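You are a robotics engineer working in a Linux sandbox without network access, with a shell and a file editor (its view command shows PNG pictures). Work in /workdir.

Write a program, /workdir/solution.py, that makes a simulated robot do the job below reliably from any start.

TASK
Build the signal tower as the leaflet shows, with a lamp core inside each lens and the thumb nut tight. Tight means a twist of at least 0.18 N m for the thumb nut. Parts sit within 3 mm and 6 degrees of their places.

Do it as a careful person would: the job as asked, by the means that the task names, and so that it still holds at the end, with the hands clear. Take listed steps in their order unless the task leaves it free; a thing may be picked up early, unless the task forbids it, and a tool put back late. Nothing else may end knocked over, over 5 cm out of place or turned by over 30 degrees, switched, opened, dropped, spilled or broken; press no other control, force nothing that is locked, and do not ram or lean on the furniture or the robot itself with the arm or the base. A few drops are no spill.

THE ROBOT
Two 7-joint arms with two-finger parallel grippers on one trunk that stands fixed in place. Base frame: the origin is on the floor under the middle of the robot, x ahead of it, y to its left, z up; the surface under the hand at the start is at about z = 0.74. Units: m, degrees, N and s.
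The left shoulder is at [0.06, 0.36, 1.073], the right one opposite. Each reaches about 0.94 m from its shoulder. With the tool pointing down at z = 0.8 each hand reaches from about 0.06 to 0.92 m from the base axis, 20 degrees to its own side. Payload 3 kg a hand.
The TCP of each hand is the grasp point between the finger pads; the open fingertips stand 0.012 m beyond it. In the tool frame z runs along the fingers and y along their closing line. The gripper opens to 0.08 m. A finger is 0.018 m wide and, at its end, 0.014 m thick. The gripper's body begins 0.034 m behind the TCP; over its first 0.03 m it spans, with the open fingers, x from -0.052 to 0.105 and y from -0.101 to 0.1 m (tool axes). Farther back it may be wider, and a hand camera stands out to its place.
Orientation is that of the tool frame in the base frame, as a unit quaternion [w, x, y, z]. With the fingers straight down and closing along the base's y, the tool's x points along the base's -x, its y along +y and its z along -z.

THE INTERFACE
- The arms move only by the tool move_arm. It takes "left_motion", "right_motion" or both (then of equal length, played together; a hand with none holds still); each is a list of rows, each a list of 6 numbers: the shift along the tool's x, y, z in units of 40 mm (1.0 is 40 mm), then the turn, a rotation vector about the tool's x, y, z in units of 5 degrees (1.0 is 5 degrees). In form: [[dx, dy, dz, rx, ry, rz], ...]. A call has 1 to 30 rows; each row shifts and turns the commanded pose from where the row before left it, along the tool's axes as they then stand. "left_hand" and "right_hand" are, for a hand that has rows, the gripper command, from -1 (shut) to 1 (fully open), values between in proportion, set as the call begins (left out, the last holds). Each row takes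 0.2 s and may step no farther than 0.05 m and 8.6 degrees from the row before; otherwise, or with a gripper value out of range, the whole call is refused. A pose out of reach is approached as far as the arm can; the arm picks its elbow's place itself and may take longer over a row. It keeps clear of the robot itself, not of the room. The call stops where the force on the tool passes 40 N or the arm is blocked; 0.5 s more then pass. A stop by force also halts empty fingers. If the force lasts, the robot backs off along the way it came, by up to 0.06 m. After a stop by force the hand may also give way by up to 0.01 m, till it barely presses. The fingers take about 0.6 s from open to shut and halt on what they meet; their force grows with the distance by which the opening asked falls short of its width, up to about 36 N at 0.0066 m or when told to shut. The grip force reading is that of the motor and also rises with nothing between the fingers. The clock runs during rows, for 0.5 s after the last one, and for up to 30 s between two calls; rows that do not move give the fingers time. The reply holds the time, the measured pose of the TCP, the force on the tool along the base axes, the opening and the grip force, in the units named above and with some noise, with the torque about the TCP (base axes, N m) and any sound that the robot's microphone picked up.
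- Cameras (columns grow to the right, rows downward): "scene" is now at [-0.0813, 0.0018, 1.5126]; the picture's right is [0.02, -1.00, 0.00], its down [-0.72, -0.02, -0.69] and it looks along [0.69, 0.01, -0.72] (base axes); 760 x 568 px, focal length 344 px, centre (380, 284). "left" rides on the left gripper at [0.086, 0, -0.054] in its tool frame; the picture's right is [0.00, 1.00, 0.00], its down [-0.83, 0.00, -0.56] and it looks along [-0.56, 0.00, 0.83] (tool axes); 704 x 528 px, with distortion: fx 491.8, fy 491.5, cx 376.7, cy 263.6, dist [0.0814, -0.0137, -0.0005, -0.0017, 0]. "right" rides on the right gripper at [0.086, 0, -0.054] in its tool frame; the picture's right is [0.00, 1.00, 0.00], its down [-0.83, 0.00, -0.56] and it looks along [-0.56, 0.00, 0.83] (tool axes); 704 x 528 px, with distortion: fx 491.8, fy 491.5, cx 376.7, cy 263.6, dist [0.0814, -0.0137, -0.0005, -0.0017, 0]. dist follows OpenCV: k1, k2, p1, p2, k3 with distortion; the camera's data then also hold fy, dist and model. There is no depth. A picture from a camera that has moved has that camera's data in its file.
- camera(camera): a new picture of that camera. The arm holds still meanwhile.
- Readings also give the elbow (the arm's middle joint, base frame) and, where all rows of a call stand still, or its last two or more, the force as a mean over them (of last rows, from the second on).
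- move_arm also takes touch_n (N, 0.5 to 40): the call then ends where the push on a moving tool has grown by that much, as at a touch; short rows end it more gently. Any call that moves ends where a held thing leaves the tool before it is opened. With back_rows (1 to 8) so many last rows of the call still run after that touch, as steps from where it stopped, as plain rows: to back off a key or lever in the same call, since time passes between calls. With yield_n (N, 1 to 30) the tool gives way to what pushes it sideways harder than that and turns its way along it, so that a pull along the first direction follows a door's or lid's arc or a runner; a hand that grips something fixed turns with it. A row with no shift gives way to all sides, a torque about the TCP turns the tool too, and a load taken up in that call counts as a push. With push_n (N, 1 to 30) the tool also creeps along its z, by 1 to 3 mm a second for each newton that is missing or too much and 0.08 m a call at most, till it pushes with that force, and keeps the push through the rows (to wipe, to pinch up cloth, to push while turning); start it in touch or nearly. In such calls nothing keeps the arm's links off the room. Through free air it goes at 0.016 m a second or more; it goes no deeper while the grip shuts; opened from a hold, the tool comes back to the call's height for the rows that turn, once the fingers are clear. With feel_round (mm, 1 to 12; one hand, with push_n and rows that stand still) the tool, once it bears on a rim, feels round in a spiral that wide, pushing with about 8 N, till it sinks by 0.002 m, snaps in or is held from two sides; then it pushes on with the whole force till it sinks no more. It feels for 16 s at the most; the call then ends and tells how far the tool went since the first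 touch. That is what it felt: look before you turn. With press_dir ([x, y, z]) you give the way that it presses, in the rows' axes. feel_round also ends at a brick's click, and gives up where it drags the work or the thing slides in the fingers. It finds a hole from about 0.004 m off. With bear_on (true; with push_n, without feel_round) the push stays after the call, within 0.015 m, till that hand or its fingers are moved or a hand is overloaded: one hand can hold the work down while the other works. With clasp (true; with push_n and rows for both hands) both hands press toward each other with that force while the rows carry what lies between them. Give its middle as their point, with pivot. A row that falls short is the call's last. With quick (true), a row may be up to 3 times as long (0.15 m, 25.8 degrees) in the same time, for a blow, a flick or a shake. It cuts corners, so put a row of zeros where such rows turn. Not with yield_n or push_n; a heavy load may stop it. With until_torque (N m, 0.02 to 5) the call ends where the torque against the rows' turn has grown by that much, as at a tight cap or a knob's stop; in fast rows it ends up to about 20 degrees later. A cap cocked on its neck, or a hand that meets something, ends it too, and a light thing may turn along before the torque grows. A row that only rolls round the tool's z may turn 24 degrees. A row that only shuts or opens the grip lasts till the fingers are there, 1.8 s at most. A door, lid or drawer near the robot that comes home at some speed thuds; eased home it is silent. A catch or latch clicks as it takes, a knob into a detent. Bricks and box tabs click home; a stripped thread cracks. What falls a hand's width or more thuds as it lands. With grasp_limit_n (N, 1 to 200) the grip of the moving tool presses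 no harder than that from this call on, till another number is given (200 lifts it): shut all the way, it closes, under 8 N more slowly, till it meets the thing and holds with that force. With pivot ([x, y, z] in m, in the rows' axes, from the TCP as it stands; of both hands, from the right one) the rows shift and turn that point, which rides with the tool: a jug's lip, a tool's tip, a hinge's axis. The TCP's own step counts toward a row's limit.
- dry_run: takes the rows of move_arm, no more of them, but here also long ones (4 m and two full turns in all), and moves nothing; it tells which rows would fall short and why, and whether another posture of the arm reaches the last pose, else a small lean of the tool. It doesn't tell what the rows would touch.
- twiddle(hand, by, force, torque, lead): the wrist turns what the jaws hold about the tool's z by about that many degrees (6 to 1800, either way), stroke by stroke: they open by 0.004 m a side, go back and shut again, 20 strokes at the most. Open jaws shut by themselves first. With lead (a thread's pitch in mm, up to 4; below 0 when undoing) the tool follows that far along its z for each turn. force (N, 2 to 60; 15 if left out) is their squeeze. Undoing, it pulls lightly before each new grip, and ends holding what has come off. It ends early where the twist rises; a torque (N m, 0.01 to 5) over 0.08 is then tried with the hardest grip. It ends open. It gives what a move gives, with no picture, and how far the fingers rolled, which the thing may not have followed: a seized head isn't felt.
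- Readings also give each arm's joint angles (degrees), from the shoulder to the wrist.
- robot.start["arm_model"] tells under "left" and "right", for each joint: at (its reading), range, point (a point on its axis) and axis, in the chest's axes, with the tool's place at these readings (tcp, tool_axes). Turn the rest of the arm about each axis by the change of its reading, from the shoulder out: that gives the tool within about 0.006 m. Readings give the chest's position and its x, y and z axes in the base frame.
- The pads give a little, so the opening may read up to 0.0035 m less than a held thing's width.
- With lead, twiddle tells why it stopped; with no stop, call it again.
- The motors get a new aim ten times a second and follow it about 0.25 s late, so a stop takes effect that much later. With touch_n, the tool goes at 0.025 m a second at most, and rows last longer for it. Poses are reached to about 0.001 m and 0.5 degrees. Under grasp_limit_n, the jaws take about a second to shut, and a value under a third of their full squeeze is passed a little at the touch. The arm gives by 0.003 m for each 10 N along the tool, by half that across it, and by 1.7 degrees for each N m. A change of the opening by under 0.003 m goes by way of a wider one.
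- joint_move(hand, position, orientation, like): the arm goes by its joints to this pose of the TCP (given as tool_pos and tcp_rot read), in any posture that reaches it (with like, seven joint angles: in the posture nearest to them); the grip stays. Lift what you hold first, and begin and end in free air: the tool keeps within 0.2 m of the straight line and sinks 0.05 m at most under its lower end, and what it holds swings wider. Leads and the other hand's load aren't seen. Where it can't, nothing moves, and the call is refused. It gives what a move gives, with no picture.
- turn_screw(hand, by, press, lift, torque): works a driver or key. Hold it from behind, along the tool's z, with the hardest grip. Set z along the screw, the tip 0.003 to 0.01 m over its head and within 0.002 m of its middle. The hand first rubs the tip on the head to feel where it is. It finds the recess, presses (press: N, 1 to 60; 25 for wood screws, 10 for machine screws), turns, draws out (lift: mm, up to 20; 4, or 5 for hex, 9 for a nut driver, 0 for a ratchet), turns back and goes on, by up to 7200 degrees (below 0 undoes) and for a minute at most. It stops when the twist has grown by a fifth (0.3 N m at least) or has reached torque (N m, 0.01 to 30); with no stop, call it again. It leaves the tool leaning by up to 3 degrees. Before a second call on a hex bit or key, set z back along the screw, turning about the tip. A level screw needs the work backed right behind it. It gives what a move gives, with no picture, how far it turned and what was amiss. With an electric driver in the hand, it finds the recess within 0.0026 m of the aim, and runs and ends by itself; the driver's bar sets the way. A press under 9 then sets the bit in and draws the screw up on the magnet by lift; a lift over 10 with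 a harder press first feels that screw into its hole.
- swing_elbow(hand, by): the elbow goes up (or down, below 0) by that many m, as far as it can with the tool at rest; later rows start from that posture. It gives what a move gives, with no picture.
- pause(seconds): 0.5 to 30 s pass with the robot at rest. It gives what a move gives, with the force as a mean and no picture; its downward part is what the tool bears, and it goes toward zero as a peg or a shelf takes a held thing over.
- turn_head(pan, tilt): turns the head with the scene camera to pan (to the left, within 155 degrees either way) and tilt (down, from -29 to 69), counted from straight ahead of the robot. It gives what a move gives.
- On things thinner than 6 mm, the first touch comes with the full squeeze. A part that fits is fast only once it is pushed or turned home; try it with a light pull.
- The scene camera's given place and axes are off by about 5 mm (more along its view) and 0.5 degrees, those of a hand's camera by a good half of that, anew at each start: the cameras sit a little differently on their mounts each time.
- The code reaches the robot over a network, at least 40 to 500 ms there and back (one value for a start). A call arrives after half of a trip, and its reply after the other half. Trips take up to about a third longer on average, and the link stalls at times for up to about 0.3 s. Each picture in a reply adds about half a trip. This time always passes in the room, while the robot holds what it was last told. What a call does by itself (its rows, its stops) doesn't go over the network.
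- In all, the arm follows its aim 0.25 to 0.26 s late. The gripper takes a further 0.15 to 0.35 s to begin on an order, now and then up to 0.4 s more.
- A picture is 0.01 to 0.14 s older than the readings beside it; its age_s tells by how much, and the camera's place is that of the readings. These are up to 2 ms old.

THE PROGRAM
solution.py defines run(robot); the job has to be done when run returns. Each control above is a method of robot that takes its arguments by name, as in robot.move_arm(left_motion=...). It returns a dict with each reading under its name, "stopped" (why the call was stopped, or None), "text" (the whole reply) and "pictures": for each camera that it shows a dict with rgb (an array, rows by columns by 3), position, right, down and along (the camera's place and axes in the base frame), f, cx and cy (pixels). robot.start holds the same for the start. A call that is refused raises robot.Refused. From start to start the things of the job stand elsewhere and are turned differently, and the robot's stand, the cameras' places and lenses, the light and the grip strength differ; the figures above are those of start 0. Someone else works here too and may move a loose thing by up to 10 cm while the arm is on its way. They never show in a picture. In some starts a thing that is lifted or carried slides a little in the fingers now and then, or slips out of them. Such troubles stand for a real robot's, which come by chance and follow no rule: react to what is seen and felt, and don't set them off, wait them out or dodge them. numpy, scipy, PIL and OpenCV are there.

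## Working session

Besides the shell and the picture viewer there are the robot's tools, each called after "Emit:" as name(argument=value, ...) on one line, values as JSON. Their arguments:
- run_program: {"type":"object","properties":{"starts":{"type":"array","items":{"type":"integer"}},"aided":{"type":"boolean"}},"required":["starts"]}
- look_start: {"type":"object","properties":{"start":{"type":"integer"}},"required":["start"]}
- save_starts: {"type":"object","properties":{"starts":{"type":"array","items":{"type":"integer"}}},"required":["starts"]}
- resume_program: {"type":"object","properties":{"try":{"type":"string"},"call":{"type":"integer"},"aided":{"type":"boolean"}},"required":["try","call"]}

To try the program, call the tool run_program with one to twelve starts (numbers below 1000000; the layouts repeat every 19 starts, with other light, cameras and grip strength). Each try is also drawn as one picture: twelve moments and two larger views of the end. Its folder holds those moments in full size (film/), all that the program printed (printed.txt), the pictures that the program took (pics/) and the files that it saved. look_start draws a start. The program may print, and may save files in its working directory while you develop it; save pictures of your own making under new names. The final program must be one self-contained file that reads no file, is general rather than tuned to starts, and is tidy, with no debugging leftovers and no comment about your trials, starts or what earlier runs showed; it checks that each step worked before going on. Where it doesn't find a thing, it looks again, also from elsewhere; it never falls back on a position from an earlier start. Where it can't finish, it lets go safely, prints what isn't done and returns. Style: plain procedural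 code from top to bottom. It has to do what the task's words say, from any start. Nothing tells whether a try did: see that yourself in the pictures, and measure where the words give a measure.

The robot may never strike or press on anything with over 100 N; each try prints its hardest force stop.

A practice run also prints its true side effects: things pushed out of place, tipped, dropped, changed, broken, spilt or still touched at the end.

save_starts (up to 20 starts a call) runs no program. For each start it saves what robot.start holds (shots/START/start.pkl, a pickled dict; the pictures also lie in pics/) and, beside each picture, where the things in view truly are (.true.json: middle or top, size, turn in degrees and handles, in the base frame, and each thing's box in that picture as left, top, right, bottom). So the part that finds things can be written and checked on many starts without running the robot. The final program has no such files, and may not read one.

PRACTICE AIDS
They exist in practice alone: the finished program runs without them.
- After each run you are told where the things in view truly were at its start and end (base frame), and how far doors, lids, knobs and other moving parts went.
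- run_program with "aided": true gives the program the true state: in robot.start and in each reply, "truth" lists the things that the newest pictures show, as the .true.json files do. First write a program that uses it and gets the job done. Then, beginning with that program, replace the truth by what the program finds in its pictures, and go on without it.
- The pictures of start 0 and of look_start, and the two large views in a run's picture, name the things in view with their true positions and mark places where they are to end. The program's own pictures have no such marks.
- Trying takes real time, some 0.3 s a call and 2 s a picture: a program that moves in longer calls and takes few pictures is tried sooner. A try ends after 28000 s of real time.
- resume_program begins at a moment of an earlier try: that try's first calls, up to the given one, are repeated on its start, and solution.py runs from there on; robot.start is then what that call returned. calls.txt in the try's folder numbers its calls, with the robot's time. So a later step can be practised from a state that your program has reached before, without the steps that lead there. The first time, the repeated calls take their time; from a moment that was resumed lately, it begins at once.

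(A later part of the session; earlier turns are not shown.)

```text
truly, at the end (base frame, m): green lens middle [0.648, -0.025, 0.79], turned 178.0 degrees; divider disc middle [0.649, -0.025, 0.809], turned -122.0 degrees; orange lens middle [0.649, -0.025, 0.828], turned 5.0 degrees; divider disc middle [0.648, -0.025, 0.847], turned 115.0 degrees; red lens middle [0.648, -0.025, 0.865], turned 94.0 degrees; buzzer middle [0.648, -0.024, 0.89], turned -42.0 degrees; top cover middle [0.648, -0.024, 0.909], turned -71.0 degrees; thumb nut middle [0.648, -0.025, 0.924], turned 94.0 degrees; black lead middle [0.571, 0.394, 0.743]; white lead middle [0.571, 0.502, 0.743]; grey t-shirt middle [0.515, -0.642, 0.75]; black plug middle [0.683, 0.421, 0.747], turned -90.0 degrees; black plug middle [0.683, 0.367, 0.747], turned -90.0 degrees; white plug middle [0.683, 0.475, 0.747], turned -90.0 degrees; white plug middle [0.683, 0.529, 0.747], turned -90.0 degrees; red plug middle [0.683, 0.585, 0.747], turned -90.0 degrees
7, 37, 20, 88, -14, 57, -62] {'until_torque': 0.26} STOP stopped in row 3 (left hand): the torque grew by the amount asked; the commanded pose is now the measured one 
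   956.7 move l n=7 p=[648.3, -24.9, 932.4] hd=77 ln=-0.2 gap=24.9 F=[-0.7, 0.8, 0.3] T=-0.03 q=[17, 37, 20, 88, -14, 57, -62] {'until_torque': 0.26} STOP stopped in row 2 (left hand): the torque grew by the amount asked; the commanded pose is now the measured one 
   957.9 move l n=7 p=[648.3, -24.9, 932.4] hd=77 ln=-0.2 gap=24.9 F=[0.1, -1.4, 0.1] T=-0.01 q=[17, 37, 21, 88, -14, 57, -62] {'until_torque': 0.26} STOP stopped in row 3 (left hand): the torque grew by the amount asked; the commanded pose is now the measured one 
   959.1 move l n=7 p=[648.3, -24.9, 932.4] hd=77 ln=-0.2 gap=24.9 F=[-1.9, 0.9, 1.1] T=-0.06 q=[17, 37, 21, 88, -14, 57, -62] {'until_torque': 0.26} STOP stopped in row 2 (left hand): the torque grew by the amount asked; the commanded pose is now the measured one 
   960.5 move l n=1 p=[648.3, -24.9, 932.4] hd=77 ln=-0.2 gap=43.7 F=[0.1, -0.5, -0.1] T=0.0 q=[17, 37, 21, 88, -14, 57, -62] {'grasp_limit_n': 20.0, 'left_hand': 0.08}  
 960.5 NUT score=0.724 off=[-0.193, -0.477, -0.135]
   962.7 move l n=3 p=[647.7, -24.7, 932.3] hd=89 ln=-0.2 gap=43.7 F=[0.2, -0.8, 0.0] T=-0.01 q=[18, 37, 19, 88, -13, 57, -51]   
 962.7 SETTLED tries=0 left=[0.616, -0.468, -0.02]
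Step 11, thumb nut: the thumb nut did not get tight
   963.7 move l n=1 p=[647.8, -24.7, 932.3] hd=89 ln=-0.2 gap=43.7 F=[-0.1, 0.0, -0.5] T=-0.02 q=[18, 37, 19, 88, -13, 57, -51] {'grasp_limit_n': 20.0, 'left_hand': 0.093}  
   965.1 move l n=3 p=[648.1, -24.4, 979.2] hd=89 ln=-0.2 gap=43.7 F=[0.1, 0.0, 0.1] T=-0.03 q=[18, 34, 19, 86, -12, 62, -52]   
   969.9 move l n=17 p=[459.6, 407.9, 1083.5] hd=-180 ln=-0.1 gap=43.7 F=[-0.3, 0.0, 0.2] T=-0.01 q=[-5, -26, -2, 143, -1, 63, -6]   
   975.8 move r n=25 p=[639.6, -26.3, 979.5] hd=0 ln=0.0 gap=79.7 F=[0.3, -0.3, 0.1] T=0.01 q=[38, 26, -9, 96, 5, 58, -153] {'right_hand': 1.0}  
   983.3 move r n=30 p=[654.2, -28.4, 979.3] hd=140 ln=-0.1 gap=79.7 F=[0.7, 0.1, -0.3] T=0.03 q=[66, 36, -45, 92, 28, 63, 53] {'right_hand': 1.0}  
   984.3 move r n=1 p=[654.2, -28.4, 979.5] hd=140 ln=-0.1 gap=79.7 F=[1.3, -0.3, 0.1] T=-0.01 q=[66, 36, -45, 92, 28, 63, 53] {'right_hand': 1.0}  
 984.3 SEAT score=0.786 off=[0.001, 0.027, 0.403] tilt=0.563
   989.6 move r n=18 p=[460.4, -433.5, 1080.1] hd=-180 ln=0.1 gap=79.7 F=[-0.1, 0.0, -0.6] T=0.01 q=[39, -35, -44, 142, -26, 68, 11]

start 11: the program ran to its end; ended at 427 s after 194 calls; force stops 0; side effects: none; picture: runs/011_start11/film.png
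truly, at the start (base frame, m): lamp core middle [0.565, 0.259, 0.752], turned 161.0 degrees; green lens middle [0.78, 0.245, 0.755], turned 2.0 degrees; divider disc middle [0.664, -0.106, 0.747], turned 86.0 degrees; lamp core middle [0.792, 0.167, 0.752], turned 6.0 degrees; orange lens middle [0.784, 0.43, 0.755], turned -37.0 degrees; divider disc middle [0.657, 0.068, 0.747], turned 81.0 degrees; lamp core middle [0.744, 0.319, 0.752], turned 5.0 degrees; red lens middle [0.706, -0.016, 0.755], turned -162.0 degrees; buzzer middle [0.586, -0.025, 0.752], turned -145.0 degrees; top cover middle [0.667, 0.341, 0.747], turned 26.0 degrees; thumb nut middle [0.632, 0.271, 0.748], turned 43.0 degrees; black lead middle [0.621, 0.594, 0.743]; black plug middle [0.733, 0.567, 0.747], turned -90.0 degrees; black plug middle [0.732, 0.621, 0.747], turned -90.0 degrees
truly, at the end (base frame, m): green lens middle [0.698, 0.175, 0.79], turned -158.0 degrees; divider disc middle [0.698, 0.175, 0.809], turned 49.0 degrees; lamp core middle [0.792, 0.167, 0.752], turned 6.0 degrees; orange lens middle [0.698, 0.175, 0.828], turned -18.0 degrees; divider disc middle [0.697, 0.175, 0.847], turned 91.0 degrees; red lens middle [0.706, -0.016, 0.755], turned -162.0 degrees; buzzer middle [0.586, -0.025, 0.752], turned -145.0 degrees; top cover middle [0.667, 0.341, 0.747], turned 26.0 degrees; thumb nut middle [0.632, 0.271, 0.748], turned 43.0 degrees; grey t-shirt middle [0.565, -0.442, 0.75]; black lead middle [0.621, 0.594, 0.743]; white lead middle [0.621, 0.702, 0.743]; black plug middle [0.733, 0.567, 0.747], turned -90.0 degrees; black plug middle [0.732, 0.621, 0.747], turned -90.0 degrees
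p=[461.4, 507.8, 1080.1] hd=180 ln=-0.0 gap=80.0 F=[1.0, -0.6, 0.0] T=0.02 q=[-46, -23, 24, 139, 10, 62, -29]   
   388.3 move r n=9 p=[461.3, -332.6, 1080.1] hd=-180 ln=0.2 gap=80.3 F=[0.8, 0.0, -0.2] T=0.0 q=[5, -26, -1, 144, -1, 62, 5]   
   391.0 move l n=9 p=[435.4, 290.4, 1111.3] hd=180 ln=-0.1 gap=80.0 F=[0.7, -0.2, 0.0] T=0.01 q=[-32, -39, 36, 142, 23, 72, -10] {'left_hand': 1.0}  
   393.8 move r n=7 p=[432.9, -167.3, 1108.9] hd=-180 ln=-0.2 gap=80.3 F=[0.7, -1.2, -0.1] T=0.0 q=[14, -25, 12, 138, 6, 66, 22] {'right_hand': 1.0}  
   397.0 move l n=9 p=[620.0, 290.8, 1108.1] hd=-180 ln=15.2 gap=80.0 F=[-0.3, 0.2, 0.0] T=0.03 q=[-32, 15, 43, 96, -7, 88, 13] {'left_hand': 1.0}  
   399.9 move r n=7 p=[620.3, -171.2, 1111.8] hd=180 ln=14.9 gap=80.3 F=[-0.6, -0.8, -0.4] T=0.01 q=[10, 16, 8, 90, 3, 89, 18] {'right_hand': 1.0}  
 399.9 STOCK name=top cover place=[0.669, 0.341, 0.739] seen={'top cover': [1.0, 0.91]}
 399.9 STOCK name=red lens place=[0.706, -0.015, 0.737] seen={'red lens': [0.95, 0.91, 0.86, 0.51]}
 399.9 STOCK name=lamp core place=[0.791, 0.166, 0.74] seen={'lamp core': [0.95, 0.94]}
 399.9 STOCK name=buzzer place=[0.585, -0.024, 0.739] seen={'buzzer': [0.91, 0.9, 0.76]}
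 399.9 STOCK name=thumb nut place=[0.633, 0.271, 0.739] seen={'thumb nut': [0.89, 0.83]}
 399.9 STOCK name=lamp core place=[0.838, -0.049, 0.74] seen={'lamp core': [0.63]}
 399.9 PLAN LAMP CORE cost=268.474 hand=right lean=-15 heading=200 goal heading=220 at=[0.838, -0.049, 0.74]
   412.6 move l n=10 p=[459.6, 509.9, 1080.2] hd=180 ln=0.1 gap=80.0 F=[-0.4, -0.7, 0.0] T=-0.01 q=[-46, -23, 24, 140, 10, 62, -29]   
   415.8 move r n=11 p=[836.0, -50.2, 976.6] hd=-160 ln=-14.7 gap=40.0 F=[-0.2, 0.6, 0.0] T=0.01 q=[18, 55, 8, 52, -8, 59, 5] {'right_hand': -0.0}  
   418.0 move r n=7 p=[838.6, -48.8, 808.7] hd=-160 ln=-14.9 gap=40.0 F=[1.2, -0.2, 0.1] T=-0.02 q=[18, 70, 7, 49, -8, 46, 5]   
 418.0 LAST LOOK moved=[-0.363, -0.27, 0.205] scores=[0.16]
Step 7, lamp core: the lamp core is no longer where it was
Not done: the lamp core could not be put in place
   419.7 move r n=1 p=[838.6, -48.9, 808.9] hd=-160 ln=-14.8 gap=40.0 F=[-1.0, 0.6, 0.2] T=0.0 q=[18, 70, 7, 49, -8, 46, 5] {'grasp_limit_n': 20.0, 'right_hand': 0.0}  
   421.7 move r n=6 p=[839.6, -47.9, 980.3] hd=-160 ln=-14.8 gap=40.0 F=[-0.6, 0.1, -0.4] T=-0.02 q=[18, 57, 7, 48, -7, 60, 4]   
   426.9 move r n=18 p=[461.6, -331.8, 1078.9] hd=-180 ln=-0.3 gap=40.0 F=[0.2, 0.4, -0.8] T=-0.02 q=[3, -26, 1, 144, 0, 62, 3]

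start 12: the program ran to its end; ended at 1033 s after 409 calls; force stops 0; side effects: none; picture: runs/011_start12/film.png
truly, at the start (base frame, m): lamp core middle [0.745, 0.19, 0.752], turned -47.0 degrees; green lens middle [0.711, -0.348, 0.755], turned -123.0 degrees; divider disc middle [0.741, -0.145, 0.747], turned 26.0 degrees; lamp core middle [0.742, -0.071, 0.752], turned -152.0 degrees; orange lens middle [0.536, 0.023, 0.755], turned 70.0 degrees; divider disc middle [0.535, -0.134, 0.747], turned 118.0 degrees; lamp core middle [0.6, -0.006, 0.752], turned -113.0 degrees; red lens middle [0.544, -0.34, 0.755], turned -130.0 degrees; buzzer middle [0.634, -0.269, 0.752], turned 96.0 degrees; top cover middle [0.673, 0.113, 0.747], turned -165.0 degrees; thumb nut middle [0.707, -0.221, 0.748], turned -160.0 degrees; black plug middle [0.683, 0.267, 0.747], turned -90.0 degrees; black plug middle [0.683, 0.321, 0.747], turned -90.0 degrees; black lead middle [0.571, 0.294, 0.743]; white plug middle [0.683, 0.375, 0.747], turned -90.0 degrees
truly, at the end (base frame, m): lamp core middle [0.649, -0.125, 0.827], turned -87.0 degrees; green lens middle [0.648, -0.125, 0.79], turned 87.0 degrees; divider disc middle [0.648, -0.125, 0.846], turned 63.0 degrees; lamp core middle [0.648, -0.125, 0.865], turned -87.0 degrees; orange lens middle [0.648, -0.125, 0.828], turned -136.0 degrees; divider disc middle [0.648, -0.124, 0.809], turned 170.0 degrees; red lens middle [0.648, -0.125, 0.865], turned -150.0 degrees; buzzer middle [0.648, -0.125, 0.89], turned 82.0 degrees; top cover middle [0.647, -0.125, 0.909], turned 160.0 degrees; thumb nut middle [0.648, -0.125, 0.924], turned 10.0 degrees; white lead middle [0.571, 0.402, 0.743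]; black lead middle [0.571, 0.294, 0.743]; white plug middle [0.683, 0.375, 0.747], turned -90.0 degrees; black plug middle [0.683, 0.321, 0.747], turned -90.0 degrees; white plug middle [0.683, 0.429, 0.747], turned -90.0 degrees; black plug middle [0.683, 0.267, 0.747], turned -90.0 degrees
que grew by the amount asked; the commanded pose is now the measured one 
  1006.2 move r n=7 p=[648.0, -123.9, 930.9] hd=83 ln=0.3 gap=25.0 F=[0.3, -0.4, 0.4] T=0.02 q=[-41, 81, 92, 102, -81, 90, -202] {'until_torque': 0.26} STOP stopped in row 3 (right hand): the torque grew by the amount asked; the commanded pose is now the measured one 
  1007.4 move r n=1 p=[648.0, -123.9, 930.9] hd=83 ln=0.3 gap=42.8 F=[0.4, 0.1, 0.5] T=-0.03 q=[-41, 81, 92, 102, -81, 90, -202] {'grasp_limit_n': 20.0, 'right_hand': 0.08}  
1007.4 NUT score=0.602 off=[0.126, -0.046, 0.129]
  1009.3 move r n=21 p=[647.6, -124.3, 931.0] hd=91 ln=0.3 gap=42.8 F=[-0.7, -0.6, 0.5] T=0.01 q=[-40, 92, 100, 102, -90, 100, -209]   ['right hand out of reach, approached as far as the arm can: row 2 (row 2: joint 7 at its end (1 is at the shoulder); short by 0.001 m and 8.0 degrees)']
  1010.2 move r n=20 p=[647.7, -124.2, 931.3] hd=90 ln=0.3 gap=42.8 F=[0.5, 0.4, -0.4] T=-0.05 q=[-40, 92, 100, 102, -90, 100, -208]   ['right hand out of reach, approached as far as the arm can: row 1 (row 1: joint 7 at its end (1 is at the shoulder); short by 0.0 m and 8.0 degrees)']
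  1011.2 move r n=20 p=[647.6, -124.2, 931.2] hd=90 ln=0.3 gap=42.8 F=[-0.5, -0.1, -0.2] T=-0.02 q=[-40, 92, 100, 102, -90, 100, -208]   ['right hand out of reach, approached as far as the arm can: row 1 (row 1: joint 7 at its end (1 is at the shoulder); short by 0.0 m and 8.0 degrees)']
1011.2 SETTLED tries=2 left=[0.116, -0.354, 0.722]
Step 11, thumb nut: the thumb nut did not get tight
  1012.1 move r n=1 p=[647.6, -124.2, 931.2] hd=90 ln=0.3 gap=42.8 F=[-0.2, -0.7, -0.2] T=-0.03 q=[-40, 92, 100, 102, -90, 100, -208] {'grasp_limit_n': 20.0, 'right_hand': 0.08}  
  1013.5 move r n=3 p=[647.4, -125.3, 980.0] hd=90 ln=0.3 gap=42.8 F=[0.0, 0.5, 0.1] T=0.01 q=[-38, 93, 106, 100, -90, 106, -209]   
  1019.0 move r n=21 p=[640.9, -124.6, 979.0] hd=0 ln=0.2 gap=79.6 F=[0.6, -0.6, -0.8] T=0.01 q=[-42, 72, 92, 102, -72, 88, -120] {'right_hand': 1.0}  
  1026.5 move r n=30 p=[633.3, -122.4, 980.3] hd=161 ln=3.7 gap=79.6 F=[-0.9, 0.1, 0.3] T=0.04 q=[-31, 42, 67, 100, -41, 74, 67] {'right_hand': 1.0}  
  1028.0 move r n=4 p=[654.8, -129.4, 980.7] hd=140 ln=-0.0 gap=79.6 F=[-0.6, 0.3, 0.0] T=-0.03 q=[-33, 40, 65, 102, -40, 65, 86] {'right_hand': 1.0}  
1028.0 SEAT score=0.807 off=[0.324, 0.222, 0.306] tilt=0.984
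  1032.4 move r n=14 p=[459.9, -481.5, 1079.8] hd=-180 ln=0.1 gap=79.6 F=[0.0, 0.8, 0.1] T=0.02 q=[-124, 53, 120, 138, -44, 80, 20]

start 13: the program ran to its end; ended at 827 s after 378 calls; force stops 0; side effects: none; picture: runs/011_start13/film.png
truly, at the start (base frame, m): lamp core middle [0.584, 0.092, 0.752], turned 110.0 degrees; green lens middle [0.512, 0.123, 0.755], turned 82.0 degrees; divider disc middle [0.561, -0.001, 0.747], turned -144.0 degrees; lamp core middle [0.675, 0.277, 0.752], turned 115.0 degrees; orange lens middle [0.517, 0.402, 0.755], turned -74.0 degrees; divider disc middle [0.738, 0.161, 0.747], turned 118.0 degrees; lamp core middle [0.515, 0.198, 0.752], turned 60.0 degrees; red lens middle [0.516, 0.271, 0.755], turned -129.0 degrees; buzzer middle [0.69, -0.023, 0.752], turned -64.0 degrees; top cover middle [0.62, 0.2, 0.747], turned 118.0 degrees; thumb nut middle [0.697, -0.145, 0.748], turned 14.0 degrees; leaflet middle [0.869, 0.108, 0.883], turned -90.0 degrees; black lead middle [0.571, 0.544, 0.743]
truly, at the end (base frame, m): green lens middle [0.648, 0.125, 0.79], turned 52.0 degrees; divider disc middle [0.648, 0.124, 0.809], turned -94.0 degrees; orange lens middle [0.648, 0.125, 0.828], turned -42.0 degrees; divider disc middle [0.648, 0.125, 0.847], turned 47.0 degrees; red lens middle [0.649, 0.124, 0.865], turned -145.0 degrees; buzzer middle [0.649, 0.124, 0.89], turned -54.0 degrees; top cover middle [0.647, 0.126, 0.909], turned 67.0 degrees; thumb nut middle [0.648, 0.125, 0.924], turned -82.0 degrees; grey t-shirt middle [0.515, -0.492, 0.75]; black lead middle [0.571, 0.544, 0.743]; white lead middle [0.571, 0.652, 0.743]; black plug middle [0.683, 0.517, 0.747], turned -90.0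 degrees; black plug middle [0.683, 0.571, 0.747], turned -90.0 degrees; white plug middle [0.682, 0.625, 0.747], turned -90.0 degrees
e grew by the amount asked; the commanded pose is now the measured one 
   799.1 move r n=7 p=[648.6, 125.8, 931.5] hd=-128 ln=0.1 gap=24.9 F=[-0.8, -0.3, 0.5] T=-0.04 q=[33, 49, 11, 66, -9, 66, -8] {'until_torque': 0.26} STOP stopped in row 2 (right hand): the torque grew by the amount asked; the commanded pose is now the measured one 
   800.1 move r n=7 p=[648.6, 125.8, 931.5] hd=-128 ln=0.1 gap=24.9 F=[-0.2, -0.1, 0.2] T=0.02 q=[33, 49, 11, 66, -9, 66, -8] {'until_torque': 0.26} STOP stopped in row 2 (right hand): the torque grew by the amount asked; the commanded pose is now the measured one 
   801.0 move r n=7 p=[648.6, 125.8, 931.5] hd=-129 ln=0.1 gap=24.6 F=[0.5, 0.3, 0.3] T=0.0 q=[33, 49, 11, 66, -9, 66, -8] {'until_torque': 0.26} STOP stopped in row 2 (right hand): the torque grew by the amount asked; the commanded pose is now the measured one 
   802.1 move r n=1 p=[648.6, 125.8, 931.5] hd=-129 ln=0.1 gap=42.9 F=[0.0, -0.1, 0.0] T=0.0 q=[33, 49, 11, 66, -9, 66, -8] {'grasp_limit_n': 20.0, 'right_hand': 0.08}  
 802.1 NUT score=0.728 off=[0.252, 0.035, 0.185]
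   803.7 move r n=3 p=[647.4, 125.4, 931.0] hd=-129 ln=0.1 gap=42.9 F=[-1.2, -0.8, -0.9] T=0.02 q=[33, 49, 11, 66, -9, 66, -8]   
   804.7 move r n=2 p=[648.4, 126.9, 931.8] hd=-129 ln=-0.0 gap=42.9 F=[0.3, 1.0, -0.5] T=-0.03 q=[33, 49, 11, 65, -9, 66, -8]   
   805.6 move r n=2 p=[647.6, 125.1, 932.4] hd=-129 ln=0.1 gap=42.9 F=[-1.0, -0.3, 0.2] T=-0.01 q=[33, 49, 11, 66, -9, 66, -8]   
 805.6 SETTLED tries=2 left=[0.676, 0.582, -0.512]
Step 11, thumb nut: the thumb nut did not get tight
   806.4 move r n=1 p=[647.6, 125.2, 932.3] hd=-129 ln=0.1 gap=42.9 F=[0.2, 0.4, 0.0] T=0.02 q=[33, 49, 11, 66, -9, 66, -8] {'grasp_limit_n': 20.0, 'right_hand': 0.08}  
   807.6 move r n=3 p=[648.4, 125.3, 977.4] hd=-129 ln=0.1 gap=42.9 F=[-0.4, 0.0, 0.5] T=-0.01 q=[33, 47, 11, 63, -8, 71, -8]   
   812.6 move r n=19 p=[458.3, -358.8, 1082.3] hd=180 ln=-0.3 gap=42.9 F=[0.3, 1.3, 0.0] T=-0.01 q=[6, -27, -5, 144, -2, 62, 2]   
   819.1 move l n=29 p=[639.7, 125.7, 979.4] hd=0 ln=-0.1 gap=79.7 F=[0.0, -1.0, -1.0] T=-0.01 q=[19, 19, 3, 108, -1, 54, -157] {'left_hand': 1.0}  
   822.1 move l n=11 p=[646.8, 118.1, 979.2] hd=80 ln=-0.3 gap=79.7 F=[1.2, -1.2, 0.1] T=0.0 q=[30, 20, -8, 106, 4, 54, -80] {'left_hand': 1.0}  
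 822.1 SEAT score=0.875 off=[0.414, -0.198, 0.087] tilt=0.471
   826.7 move l n=17 p=[459.3, 480.8, 1084.7] hd=180 ln=0.0 gap=79.7 F=[-0.5, 0.0, 0.4] T=0.03 q=[10, -26, -24, 141, -12, 64, -7]

start 14: the program ran to its end; ended at 935 s after 359 calls; force stops 0; side effects: none; picture: runs/011_start14/film.png
truly, at the start (base frame, m): lamp core middle [0.782, 0.43, 0.752], turned -12.0 degrees; green lens middle [0.691, 0.035, 0.755], turned 11.0 degrees; divider disc middle [0.641, 0.317, 0.747], turned -109.0 degrees; lamp core middle [0.76, 0.214, 0.752], turned -14.0 degrees; orange lens middle [0.562, 0.182, 0.755], turned -81.0 degrees; divider disc middle [0.75, 0.298, 0.747], turned 14.0 degrees; lamp core middle [0.605, 0.395, 0.752], turned 0.0 degrees; red lens middle [0.687, -0.191, 0.755], turned 79.0 degrees; buzzer middle [0.605, -0.114, 0.752], turned -159.0 degrees; top cover middle [0.615, 0.458, 0.747], turned -33.0 degrees; thumb nut middle [0.678, 0.206, 0.748], turned -174.0 degrees
truly, at the end (base frame, m): green lens middle [0.698, 0.125, 0.79], turned 20.0 degrees; divider disc middle [0.698, 0.125, 0.846], turned -156.0 degrees; orange lens middle [0.698, 0.124, 0.828], turned 109.0 degrees; divider disc middle [0.698, 0.125, 0.809], turned -6.0 degrees; red lens middle [0.698, 0.125, 0.865], turned 104.0 degrees; buzzer middle [0.698, 0.125, 0.89], turned -172.0 degrees; top cover middle [0.698, 0.125, 0.909], turned -85.0 degrees; thumb nut middle [0.698, 0.125, 0.924], turned 74.0 degrees; grey t-shirt middle [0.565, -0.492, 0.75]; black lead middle [0.621, 0.544, 0.743]; white lead middle [0.621, 0.652, 0.743]; black plug middle [0.733, 0.517, 0.747], turned -90.0 degrees; black plug middle [0.733, 0.571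, 0.747], turned -90.0 degrees
931.0] hd=44 ln=-0.1 gap=25.6 F=[-1.9, -0.3, -0.5] T=0.08 q=[-1, 34, 26, 95, -17, 55, -105] {'until_torque': 0.26}  
   906.1 move l n=7 p=[698.0, 125.4, 931.0] hd=39 ln=0.1 gap=25.4 F=[-6.1, 3.0, 2.0] T=0.06 q=[-2, 34, 26, 95, -18, 55, -110] {'until_torque': 0.26}  
   908.1 move l n=7 p=[697.8, 125.3, 931.0] hd=34 ln=0.3 gap=24.8 F=[-1.4, 1.6, 1.5] T=-0.01 q=[-3, 34, 27, 95, -18, 55, -114] {'until_torque': 0.26}  
   909.8 move l n=7 p=[698.1, 125.4, 930.9] hd=30 ln=0.1 gap=24.8 F=[2.2, -0.9, 0.5] T=-0.03 q=[-3, 34, 28, 95, -19, 55, -119] {'until_torque': 0.26} STOP stopped in row 5 (left hand): the torque grew by the amount asked; the commanded pose is now the measured one 
   910.8 move l n=7 p=[698.1, 125.4, 930.9] hd=29 ln=0.1 gap=24.8 F=[1.1, -0.4, -0.1] T=0.05 q=[-3, 34, 28, 95, -19, 55, -119] {'until_torque': 0.26} STOP stopped in row 3 (left hand): the torque grew by the amount asked; the commanded pose is now the measured one 
   913.2 move l n=7 p=[698.4, 125.6, 930.9] hd=25 ln=0.2 gap=25.3 F=[2.8, -2.4, 0.4] T=0.07 q=[-4, 35, 29, 95, -20, 55, -124] {'until_torque': 0.26}  
   915.6 move l n=7 p=[698.4, 125.5, 930.9] hd=19 ln=0.3 gap=25.4 F=[2.5, -1.2, 0.1] T=0.09 q=[-5, 35, 30, 95, -20, 55, -128] {'until_torque': 0.26}  
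   917.0 move l n=1 p=[698.4, 125.5, 930.9] hd=19 ln=0.2 gap=43.5 F=[1.0, -0.2, -0.2] T=0.0 q=[-5, 35, 30, 95, -20, 55, -128] {'grasp_limit_n': 20.0, 'left_hand': 0.08}  
 917.0 NUT score=0.758 off=[-0.55, -0.187, 0.192]
   920.0 move l n=11 p=[697.6, 124.9, 930.7] hd=98 ln=-0.0 gap=43.5 F=[0.1, -0.6, -0.1] T=-0.01 q=[6, 32, 16, 95, -11, 54, -56]   
 920.0 SETTLED tries=0 left=[0.385, 0.467, 0.582]
Step 11, thumb nut: the thumb nut did not get tight
   920.8 move l n=1 p=[697.5, 125.0, 930.4] hd=98 ln=0.0 gap=43.5 F=[-1.4, -0.5, -0.7] T=-0.03 q=[6, 32, 16, 95, -11, 54, -56] {'grasp_limit_n': 20.0, 'left_hand': 0.087}  
   922.0 move l n=3 p=[695.7, 125.1, 977.9] hd=98 ln=0.0 gap=43.5 F=[0.3, -0.3, -0.1] T=0.0 q=[6, 29, 17, 94, -10, 59, -56]   
   926.9 move l n=19 p=[692.6, 124.9, 980.4] hd=0 ln=0.1 gap=79.9 F=[0.1, 0.2, 1.2] T=0.02 q=[-7, 31, 33, 94, -19, 61, -148] {'left_hand': 1.0}  
   930.4 move l n=13 p=[696.6, 116.9, 979.5] hd=80 ln=-0.1 gap=79.9 F=[-0.4, 0.8, -0.3] T=0.01 q=[4, 30, 20, 92, -11, 60, -73] {'left_hand': 1.0}  
 930.4 SEAT score=0.839 off=[-0.067, 0.153, 0.342] tilt=1.046
   935.4 move l n=16 p=[459.3, 479.7, 1076.7] hd=180 ln=-0.2 gap=79.9 F=[-0.3, -0.1, -0.3] T=-0.03 q=[-16, -23, -1, 142, 0, 61, -17]

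start 15: the program ran to its end; ended at 356 s after 179 calls; force stops 0; side effects: none; picture: runs/011_start15/film.png
truly, at the start (base frame, m): lamp core middle [0.504, 0.023, 0.752], turned -112.0 degrees; green lens middle [0.612, -0.169, 0.755], turned -78.0 degrees; divider disc middle [0.744, 0.137, 0.747], turned 146.0 degrees; lamp core middle [0.738, 0.07, 0.752], turned -20.0 degrees; orange lens middle [0.735, 0.239, 0.755], turned -75.0 degrees; divider disc middle [0.499, 0.173, 0.747], turned 103.0 degrees; lamp core middle [0.494, 0.314, 0.752], turned 141.0 degrees; red lens middle [0.705, -0.222, 0.755], turned -147.0 degrees; buzzer middle [0.506, -0.247, 0.752], turned 86.0 degrees; top cover middle [0.575, 0.258, 0.747], turned 65.0 degrees; thumb nut middle [0.716, -0.015, 0.748], turned -172.0 degrees; black lead middle [0.571, 0.494, 0.743]; black plug middle [0.683, 0.467, 0.747], turned -90.0 degrees; black plug middle [0.683, 0.521, 0.747], turned -90.0 degrees
truly, at the end (base frame, m): green lens middle [0.648, 0.075, 0.79], turned -48.0 degrees; divider disc middle [0.647, 0.075, 0.847], turned -133.0 degrees; lamp core middle [0.738, 0.07, 0.752], turned -20.0 degrees; orange lens middle [0.648, 0.075, 0.828], turned -124.0 degrees; divider disc middle [0.648, 0.076, 0.809], turned 86.0 degrees; red lens middle [0.705, -0.222, 0.755], turned -147.0 degrees; buzzer middle [0.506, -0.247, 0.752], turned 86.0 degrees; top cover middle [0.575, 0.258, 0.747], turned 65.0 degrees; thumb nut middle [0.716, -0.015, 0.748], turned -172.0 degrees; black lead middle [0.571, 0.494, 0.743]; grey t-shirt middle [0.515, -0.542, 0.75]; white lead middle [0.571, 0.602, 0.743]; black plug middle [0.683, 0.467, 0.747], turned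 -90.0 degrees; black plug middle [0.683, 0.521, 0.747], turned -90.0 degrees; white plug middle [0.683, 0.575, 0.747], turned -90.0 degrees; white plug middle [0.683, 0.629, 0.747], turned -90.0 degrees
 T=-0.01 q=[0, 16, 20, 90, 0, 89, 20] {'grasp_limit_n': 20.0, 'right_hand': 1.0}  
   324.6 move r n=2 p=[619.7, -174.2, 1111.3] hd=-180 ln=14.9 gap=80.0 F=[1.0, 0.6, -0.1] T=-0.04 q=[0, 16, 20, 90, 0, 89, 20]   
   326.8 move l n=7 p=[459.8, 458.0, 1077.1] hd=-180 ln=-0.1 gap=79.9 F=[0.2, 0.0, 0.4] T=0.0 q=[-12, -24, -1, 143, -1, 61, -13]   
   329.3 move r n=9 p=[459.1, -380.6, 1078.8] hd=-180 ln=-0.2 gap=80.0 F=[0.1, 1.1, -0.5] T=0.02 q=[-10, -27, 6, 144, 3, 62, -6]   
   332.0 move l n=10 p=[434.9, 217.5, 1111.9] hd=-180 ln=-0.0 gap=79.9 F=[-0.8, 0.1, -0.1] T=0.01 q=[1, -29, 18, 140, 9, 68, 13] {'left_hand': 1.0}  
   334.5 move r n=7 p=[435.9, -244.3, 1107.7] hd=180 ln=-0.0 gap=80.0 F=[-0.1, -0.4, -0.2] T=0.01 q=[-3, -30, 18, 142, 9, 68, 9] {'right_hand': 1.0}  
   337.1 move l n=7 p=[620.1, 215.0, 1109.4] hd=180 ln=15.1 gap=79.9 F=[0.2, 0.0, 0.8] T=0.01 q=[-1, 14, 16, 93, 0, 88, 15] {'left_hand': 1.0}  
   339.7 move r n=7 p=[619.0, -243.9, 1108.9] hd=-180 ln=15.3 gap=80.0 F=[1.2, 0.2, 0.3] T=-0.01 q=[-4, 13, 17, 95, 0, 88, 13] {'right_hand': 1.0}  
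 339.7 STOCK name=top cover place=[0.576, 0.258, 0.739] seen={'top cover': [1.0, 0.99]}
 339.7 STOCK name=buzzer place=[0.506, -0.248, 0.736] seen={'buzzer': [1.0, 0.89]}
 339.7 STOCK name=thumb nut place=[0.716, -0.015, 0.739] seen={'thumb nut': [1.0, 0.92, 0.84, 0.7]}
 339.7 STOCK name=lamp core place=[0.738, 0.07, 0.74] seen={'lamp core': [0.97, 0.94]}
 339.7 STOCK name=red lens place=[0.705, -0.222, 0.738] seen={'red lens': [0.93, 0.89]}
Step 7, lamp core: no lamp core was found where a hand can take it
Not done: the lamp core could not be put in place
   348.5 move l n=1 p=[620.1, 214.9, 1109.2] hd=180 ln=15.1 gap=79.9 F=[0.9, 1.0, 1.1] T=-0.01 q=[-1, 14, 16, 93, 0, 88, 15] {'grasp_limit_n': 20.0, 'left_hand': 0.997}  
   349.6 move l n=2 p=[620.1, 214.9, 1109.1] hd=180 ln=15.1 gap=79.9 F=[-0.2, 0.7, 0.1] T=-0.01 q=[-1, 14, 16, 93, 0, 88, 15]   
   350.5 move r n=1 p=[618.8, -243.9, 1109.0] hd=180 ln=15.3 gap=80.0 F=[0.0, -0.2, -0.6] T=-0.01 q=[-4, 13, 17, 95, 0, 88, 13] {'grasp_limit_n': 20.0, 'right_hand': 1.0}  
   351.5 move r n=2 p=[618.8, -243.9, 1109.0] hd=180 ln=15.3 gap=80.0 F=[-0.4, 0.3, -0.2] T=0.03 q=[-4, 13, 17, 95, 0, 88, 13]   
   354.2 move l n=10 p=[460.6, 456.1, 1078.8] hd=180 ln=0.0 gap=79.9 F=[-0.5, 0.5, 0.6] T=0.0 q=[-16, -24, 2, 142, 1, 62, -14]   
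   356.4 move r n=7 p=[461.2, -383.2, 1080.2] hd=-180 ln=-0.3 gap=80.0 F=[0.3, -0.8, 0.1] T=0.02 q=[-11, -26, 7, 144, 3, 62, -6]

start 18: the program ran to its end; ended at 922 s after 350 calls; force stops 0; side effects: none; picture: runs/011_start18/film.png
truly, at the start (base frame, m): lamp core middle [0.744, 0.465, 0.752], turned -2.0 degrees; green lens middle [0.716, 0.04, 0.755], turned 132.0 degrees; divider disc middle [0.535, -0.065, 0.747], turned -82.0 degrees; lamp core middle [0.681, 0.321, 0.752], turned -170.0 degrees; orange lens middle [0.676, 0.225, 0.755], turned -167.0 degrees; divider disc middle [0.801, 0.329, 0.747], turned 124.0 degrees; lamp core middle [0.503, 0.115, 0.752], turned 153.0 degrees; red lens middle [0.512, 0.052, 0.755], turned -180.0 degrees; buzzer middle [0.654, -0.078, 0.752], turned 134.0 degrees; top cover middle [0.571, 0.245, 0.747], turned 97.0 degrees; thumb nut middle [0.729, -0.173, 0.748], turned 148.0 degrees; black plug middle [0.683, 0.517, 0.747], turned -90.0 degrees; leaflet middle [0.849, 0.022, 0.883], turned -89.0 degrees
truly, at the end (base frame, m): green lens middle [0.648, 0.125, 0.79], turned 153.0 degrees; divider disc middle [0.647, 0.125, 0.846], turned -68.0 degrees; orange lens middle [0.647, 0.125, 0.828], turned 134.0 degrees; divider disc middle [0.648, 0.125, 0.809], turned 104.0 degrees; red lens middle [0.648, 0.126, 0.865], turned 6.0 degrees; buzzer middle [0.648, 0.125, 0.89], turned 115.0 degrees; top cover middle [0.648, 0.125, 0.909], turned 37.0 degrees; thumb nut middle [0.648, 0.125, 0.924], turned 57.0 degrees; black lead middle [0.571, 0.544, 0.743]; grey t-shirt middle [0.515, -0.492, 0.75]; white lead middle [0.571, 0.652, 0.743]; black plug middle [0.683, 0.517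, 0.747], turned -90.0 degrees; black plug middle [0.683, 0.571, 0.747], turned -90.0 degrees; white plug middle [0.683, 0.625, 0.747], turned -90.0 degrees; white plug middle [0.683, 0.679, 0.747], turned -90.0 degrees
08 q=[22, 52, 28, 66, -24, 68, -111] {'until_torque': 0.26} STOP stopped in row 2 (right hand): the torque grew by the amount asked; the commanded pose is now the measured one 
   887.7 move r n=7 p=[647.5, 125.1, 932.2] hd=-20 ln=-0.1 gap=24.7 F=[-1.5, -1.1, 1.2] T=-0.05 q=[22, 52, 28, 66, -24, 68, -110] {'until_torque': 0.26} STOP stopped in row 3 (right hand): the torque grew by the amount asked; the commanded pose is now the measured one 
   888.9 move r n=7 p=[647.6, 125.1, 932.2] hd=-20 ln=-0.1 gap=24.7 F=[-0.7, -1.7, 1.3] T=-0.06 q=[22, 52, 28, 66, -24, 68, -110] {'until_torque': 0.26} STOP stopped in row 3 (right hand): the torque grew by the amount asked; the commanded pose is now the measured one 
   890.1 move r n=7 p=[647.6, 125.1, 932.2] hd=-21 ln=0.0 gap=24.7 F=[-0.5, -0.2, 1.1] T=-0.05 q=[22, 52, 28, 66, -24, 68, -110] {'until_torque': 0.26} STOP stopped in row 2 (right hand): the torque grew by the amount asked; the commanded pose is now the measured one 
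   891.3 move r n=1 p=[647.6, 125.1, 932.3] hd=-21 ln=0.0 gap=42.6 F=[0.2, -0.2, 0.5] T=0.03 q=[22, 52, 28, 66, -24, 68, -110] {'grasp_limit_n': 20.0, 'right_hand': 0.08}  
 891.3 NUT score=0.692 off=[-0.307, 0.033, 0.534]
   894.5 move r n=9 p=[648.3, 124.5, 931.3] hd=39 ln=0.0 gap=42.6 F=[0.8, -0.3, -0.8] T=0.01 q=[17, 54, 37, 65, -31, 70, -167]   
 894.5 SETTLED tries=0 left=[-0.194, 0.523, 0.735]
Step 11, thumb nut: the thumb nut did not get tight
   895.5 move r n=1 p=[648.1, 124.6, 931.4] hd=39 ln=0.0 gap=42.6 F=[-0.4, -0.4, 0.2] T=-0.03 q=[17, 54, 37, 65, -31, 70, -167] {'grasp_limit_n': 20.0, 'right_hand': 0.08}  
   896.9 move r n=3 p=[647.7, 125.6, 979.0] hd=39 ln=0.0 gap=42.6 F=[0.0, -0.7, -0.4] T=-0.02 q=[18, 52, 38, 62, -30, 75, -168]   
   904.1 move r n=30 p=[473.5, -346.7, 1055.8] hd=-173 ln=0.4 gap=42.6 F=[0.2, -1.3, 0.3] T=0.01 q=[-6, -22, 8, 144, 3, 58, -8]   
   905.3 move r n=2 p=[459.9, -358.1, 1080.5] hd=-180 ln=-0.2 gap=42.6 F=[-0.5, 0.2, 0.7] T=-0.01 q=[-8, -27, 7, 144, 4, 62, -3]   
   912.0 move l n=29 p=[640.3, 124.2, 978.6] hd=-0 ln=0.1 gap=79.6 F=[-0.2, 0.9, -0.1] T=0.0 q=[13, 19, 10, 108, -4, 54, -156] {'left_hand': 1.0}  
   916.6 move l n=16 p=[646.1, 118.0, 979.8] hd=81 ln=0.1 gap=79.6 F=[-0.7, 0.3, -0.4] T=-0.01 q=[21, 20, 1, 105, -1, 55, -77] {'left_hand': 1.0}  
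 916.6 SEAT score=0.743 off=[0.255, -0.006, 0.542] tilt=0.592
   921.5 move l n=17 p=[460.8, 484.0, 1080.4] hd=180 ln=0.3 gap=79.6 F=[-0.3, 0.5, -0.4] T=0.0 q=[3, -24, -18, 141, -8, 63, -10]
```

```bash
cd /workdir; ls; ls runs | tail -30; wc -l src/*.py dev/*
```

```text
dev
pics
runs
shots
solution.py
src
start0
002_start0
003_start0
004_start0
006_start0
007_start0
008_start0
009_start1
009_start2
009_start3
009_start5
010_start5
011_start10
011_start11
011_start12
011_start13
011_start14
011_start15
011_start18
011_start4
011_start6
011_start7
011_start8
011_start9
    59 src/10_head.py
   256 src/20_vision.py
   281 src/30_arm.py
   101 src/35_plan.py
   157 src/40_survey.py
   278 src/50_work.py
    83 src/90_run.py
  1188 dev/_all.py
    56 dev/base.py
     5 dev/build.sh
     1 dev/cal6.npy
     1 dev/cal6_left.npy
     1 dev/cal6_right.npy
    39 dev/cam.py
    59 dev/fit0.py
    28 dev/kin.py
    45 dev/layouts.pkl
    51 dev/lib.py
    12 dev/mos.py
     1 dev/mount0L.npy
    23 dev/r_collect.py
    17 dev/resume.py
    69 dev/t_cal.py
    16 dev/t_cal2.py
    23 dev/t_cal3.py
    26 dev/t_detect.py
    46 dev/t_dim.py
    27 dev/t_survey.py
    26 dev/trace.py
    11 dev/truegeo.py
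  2986 total
```

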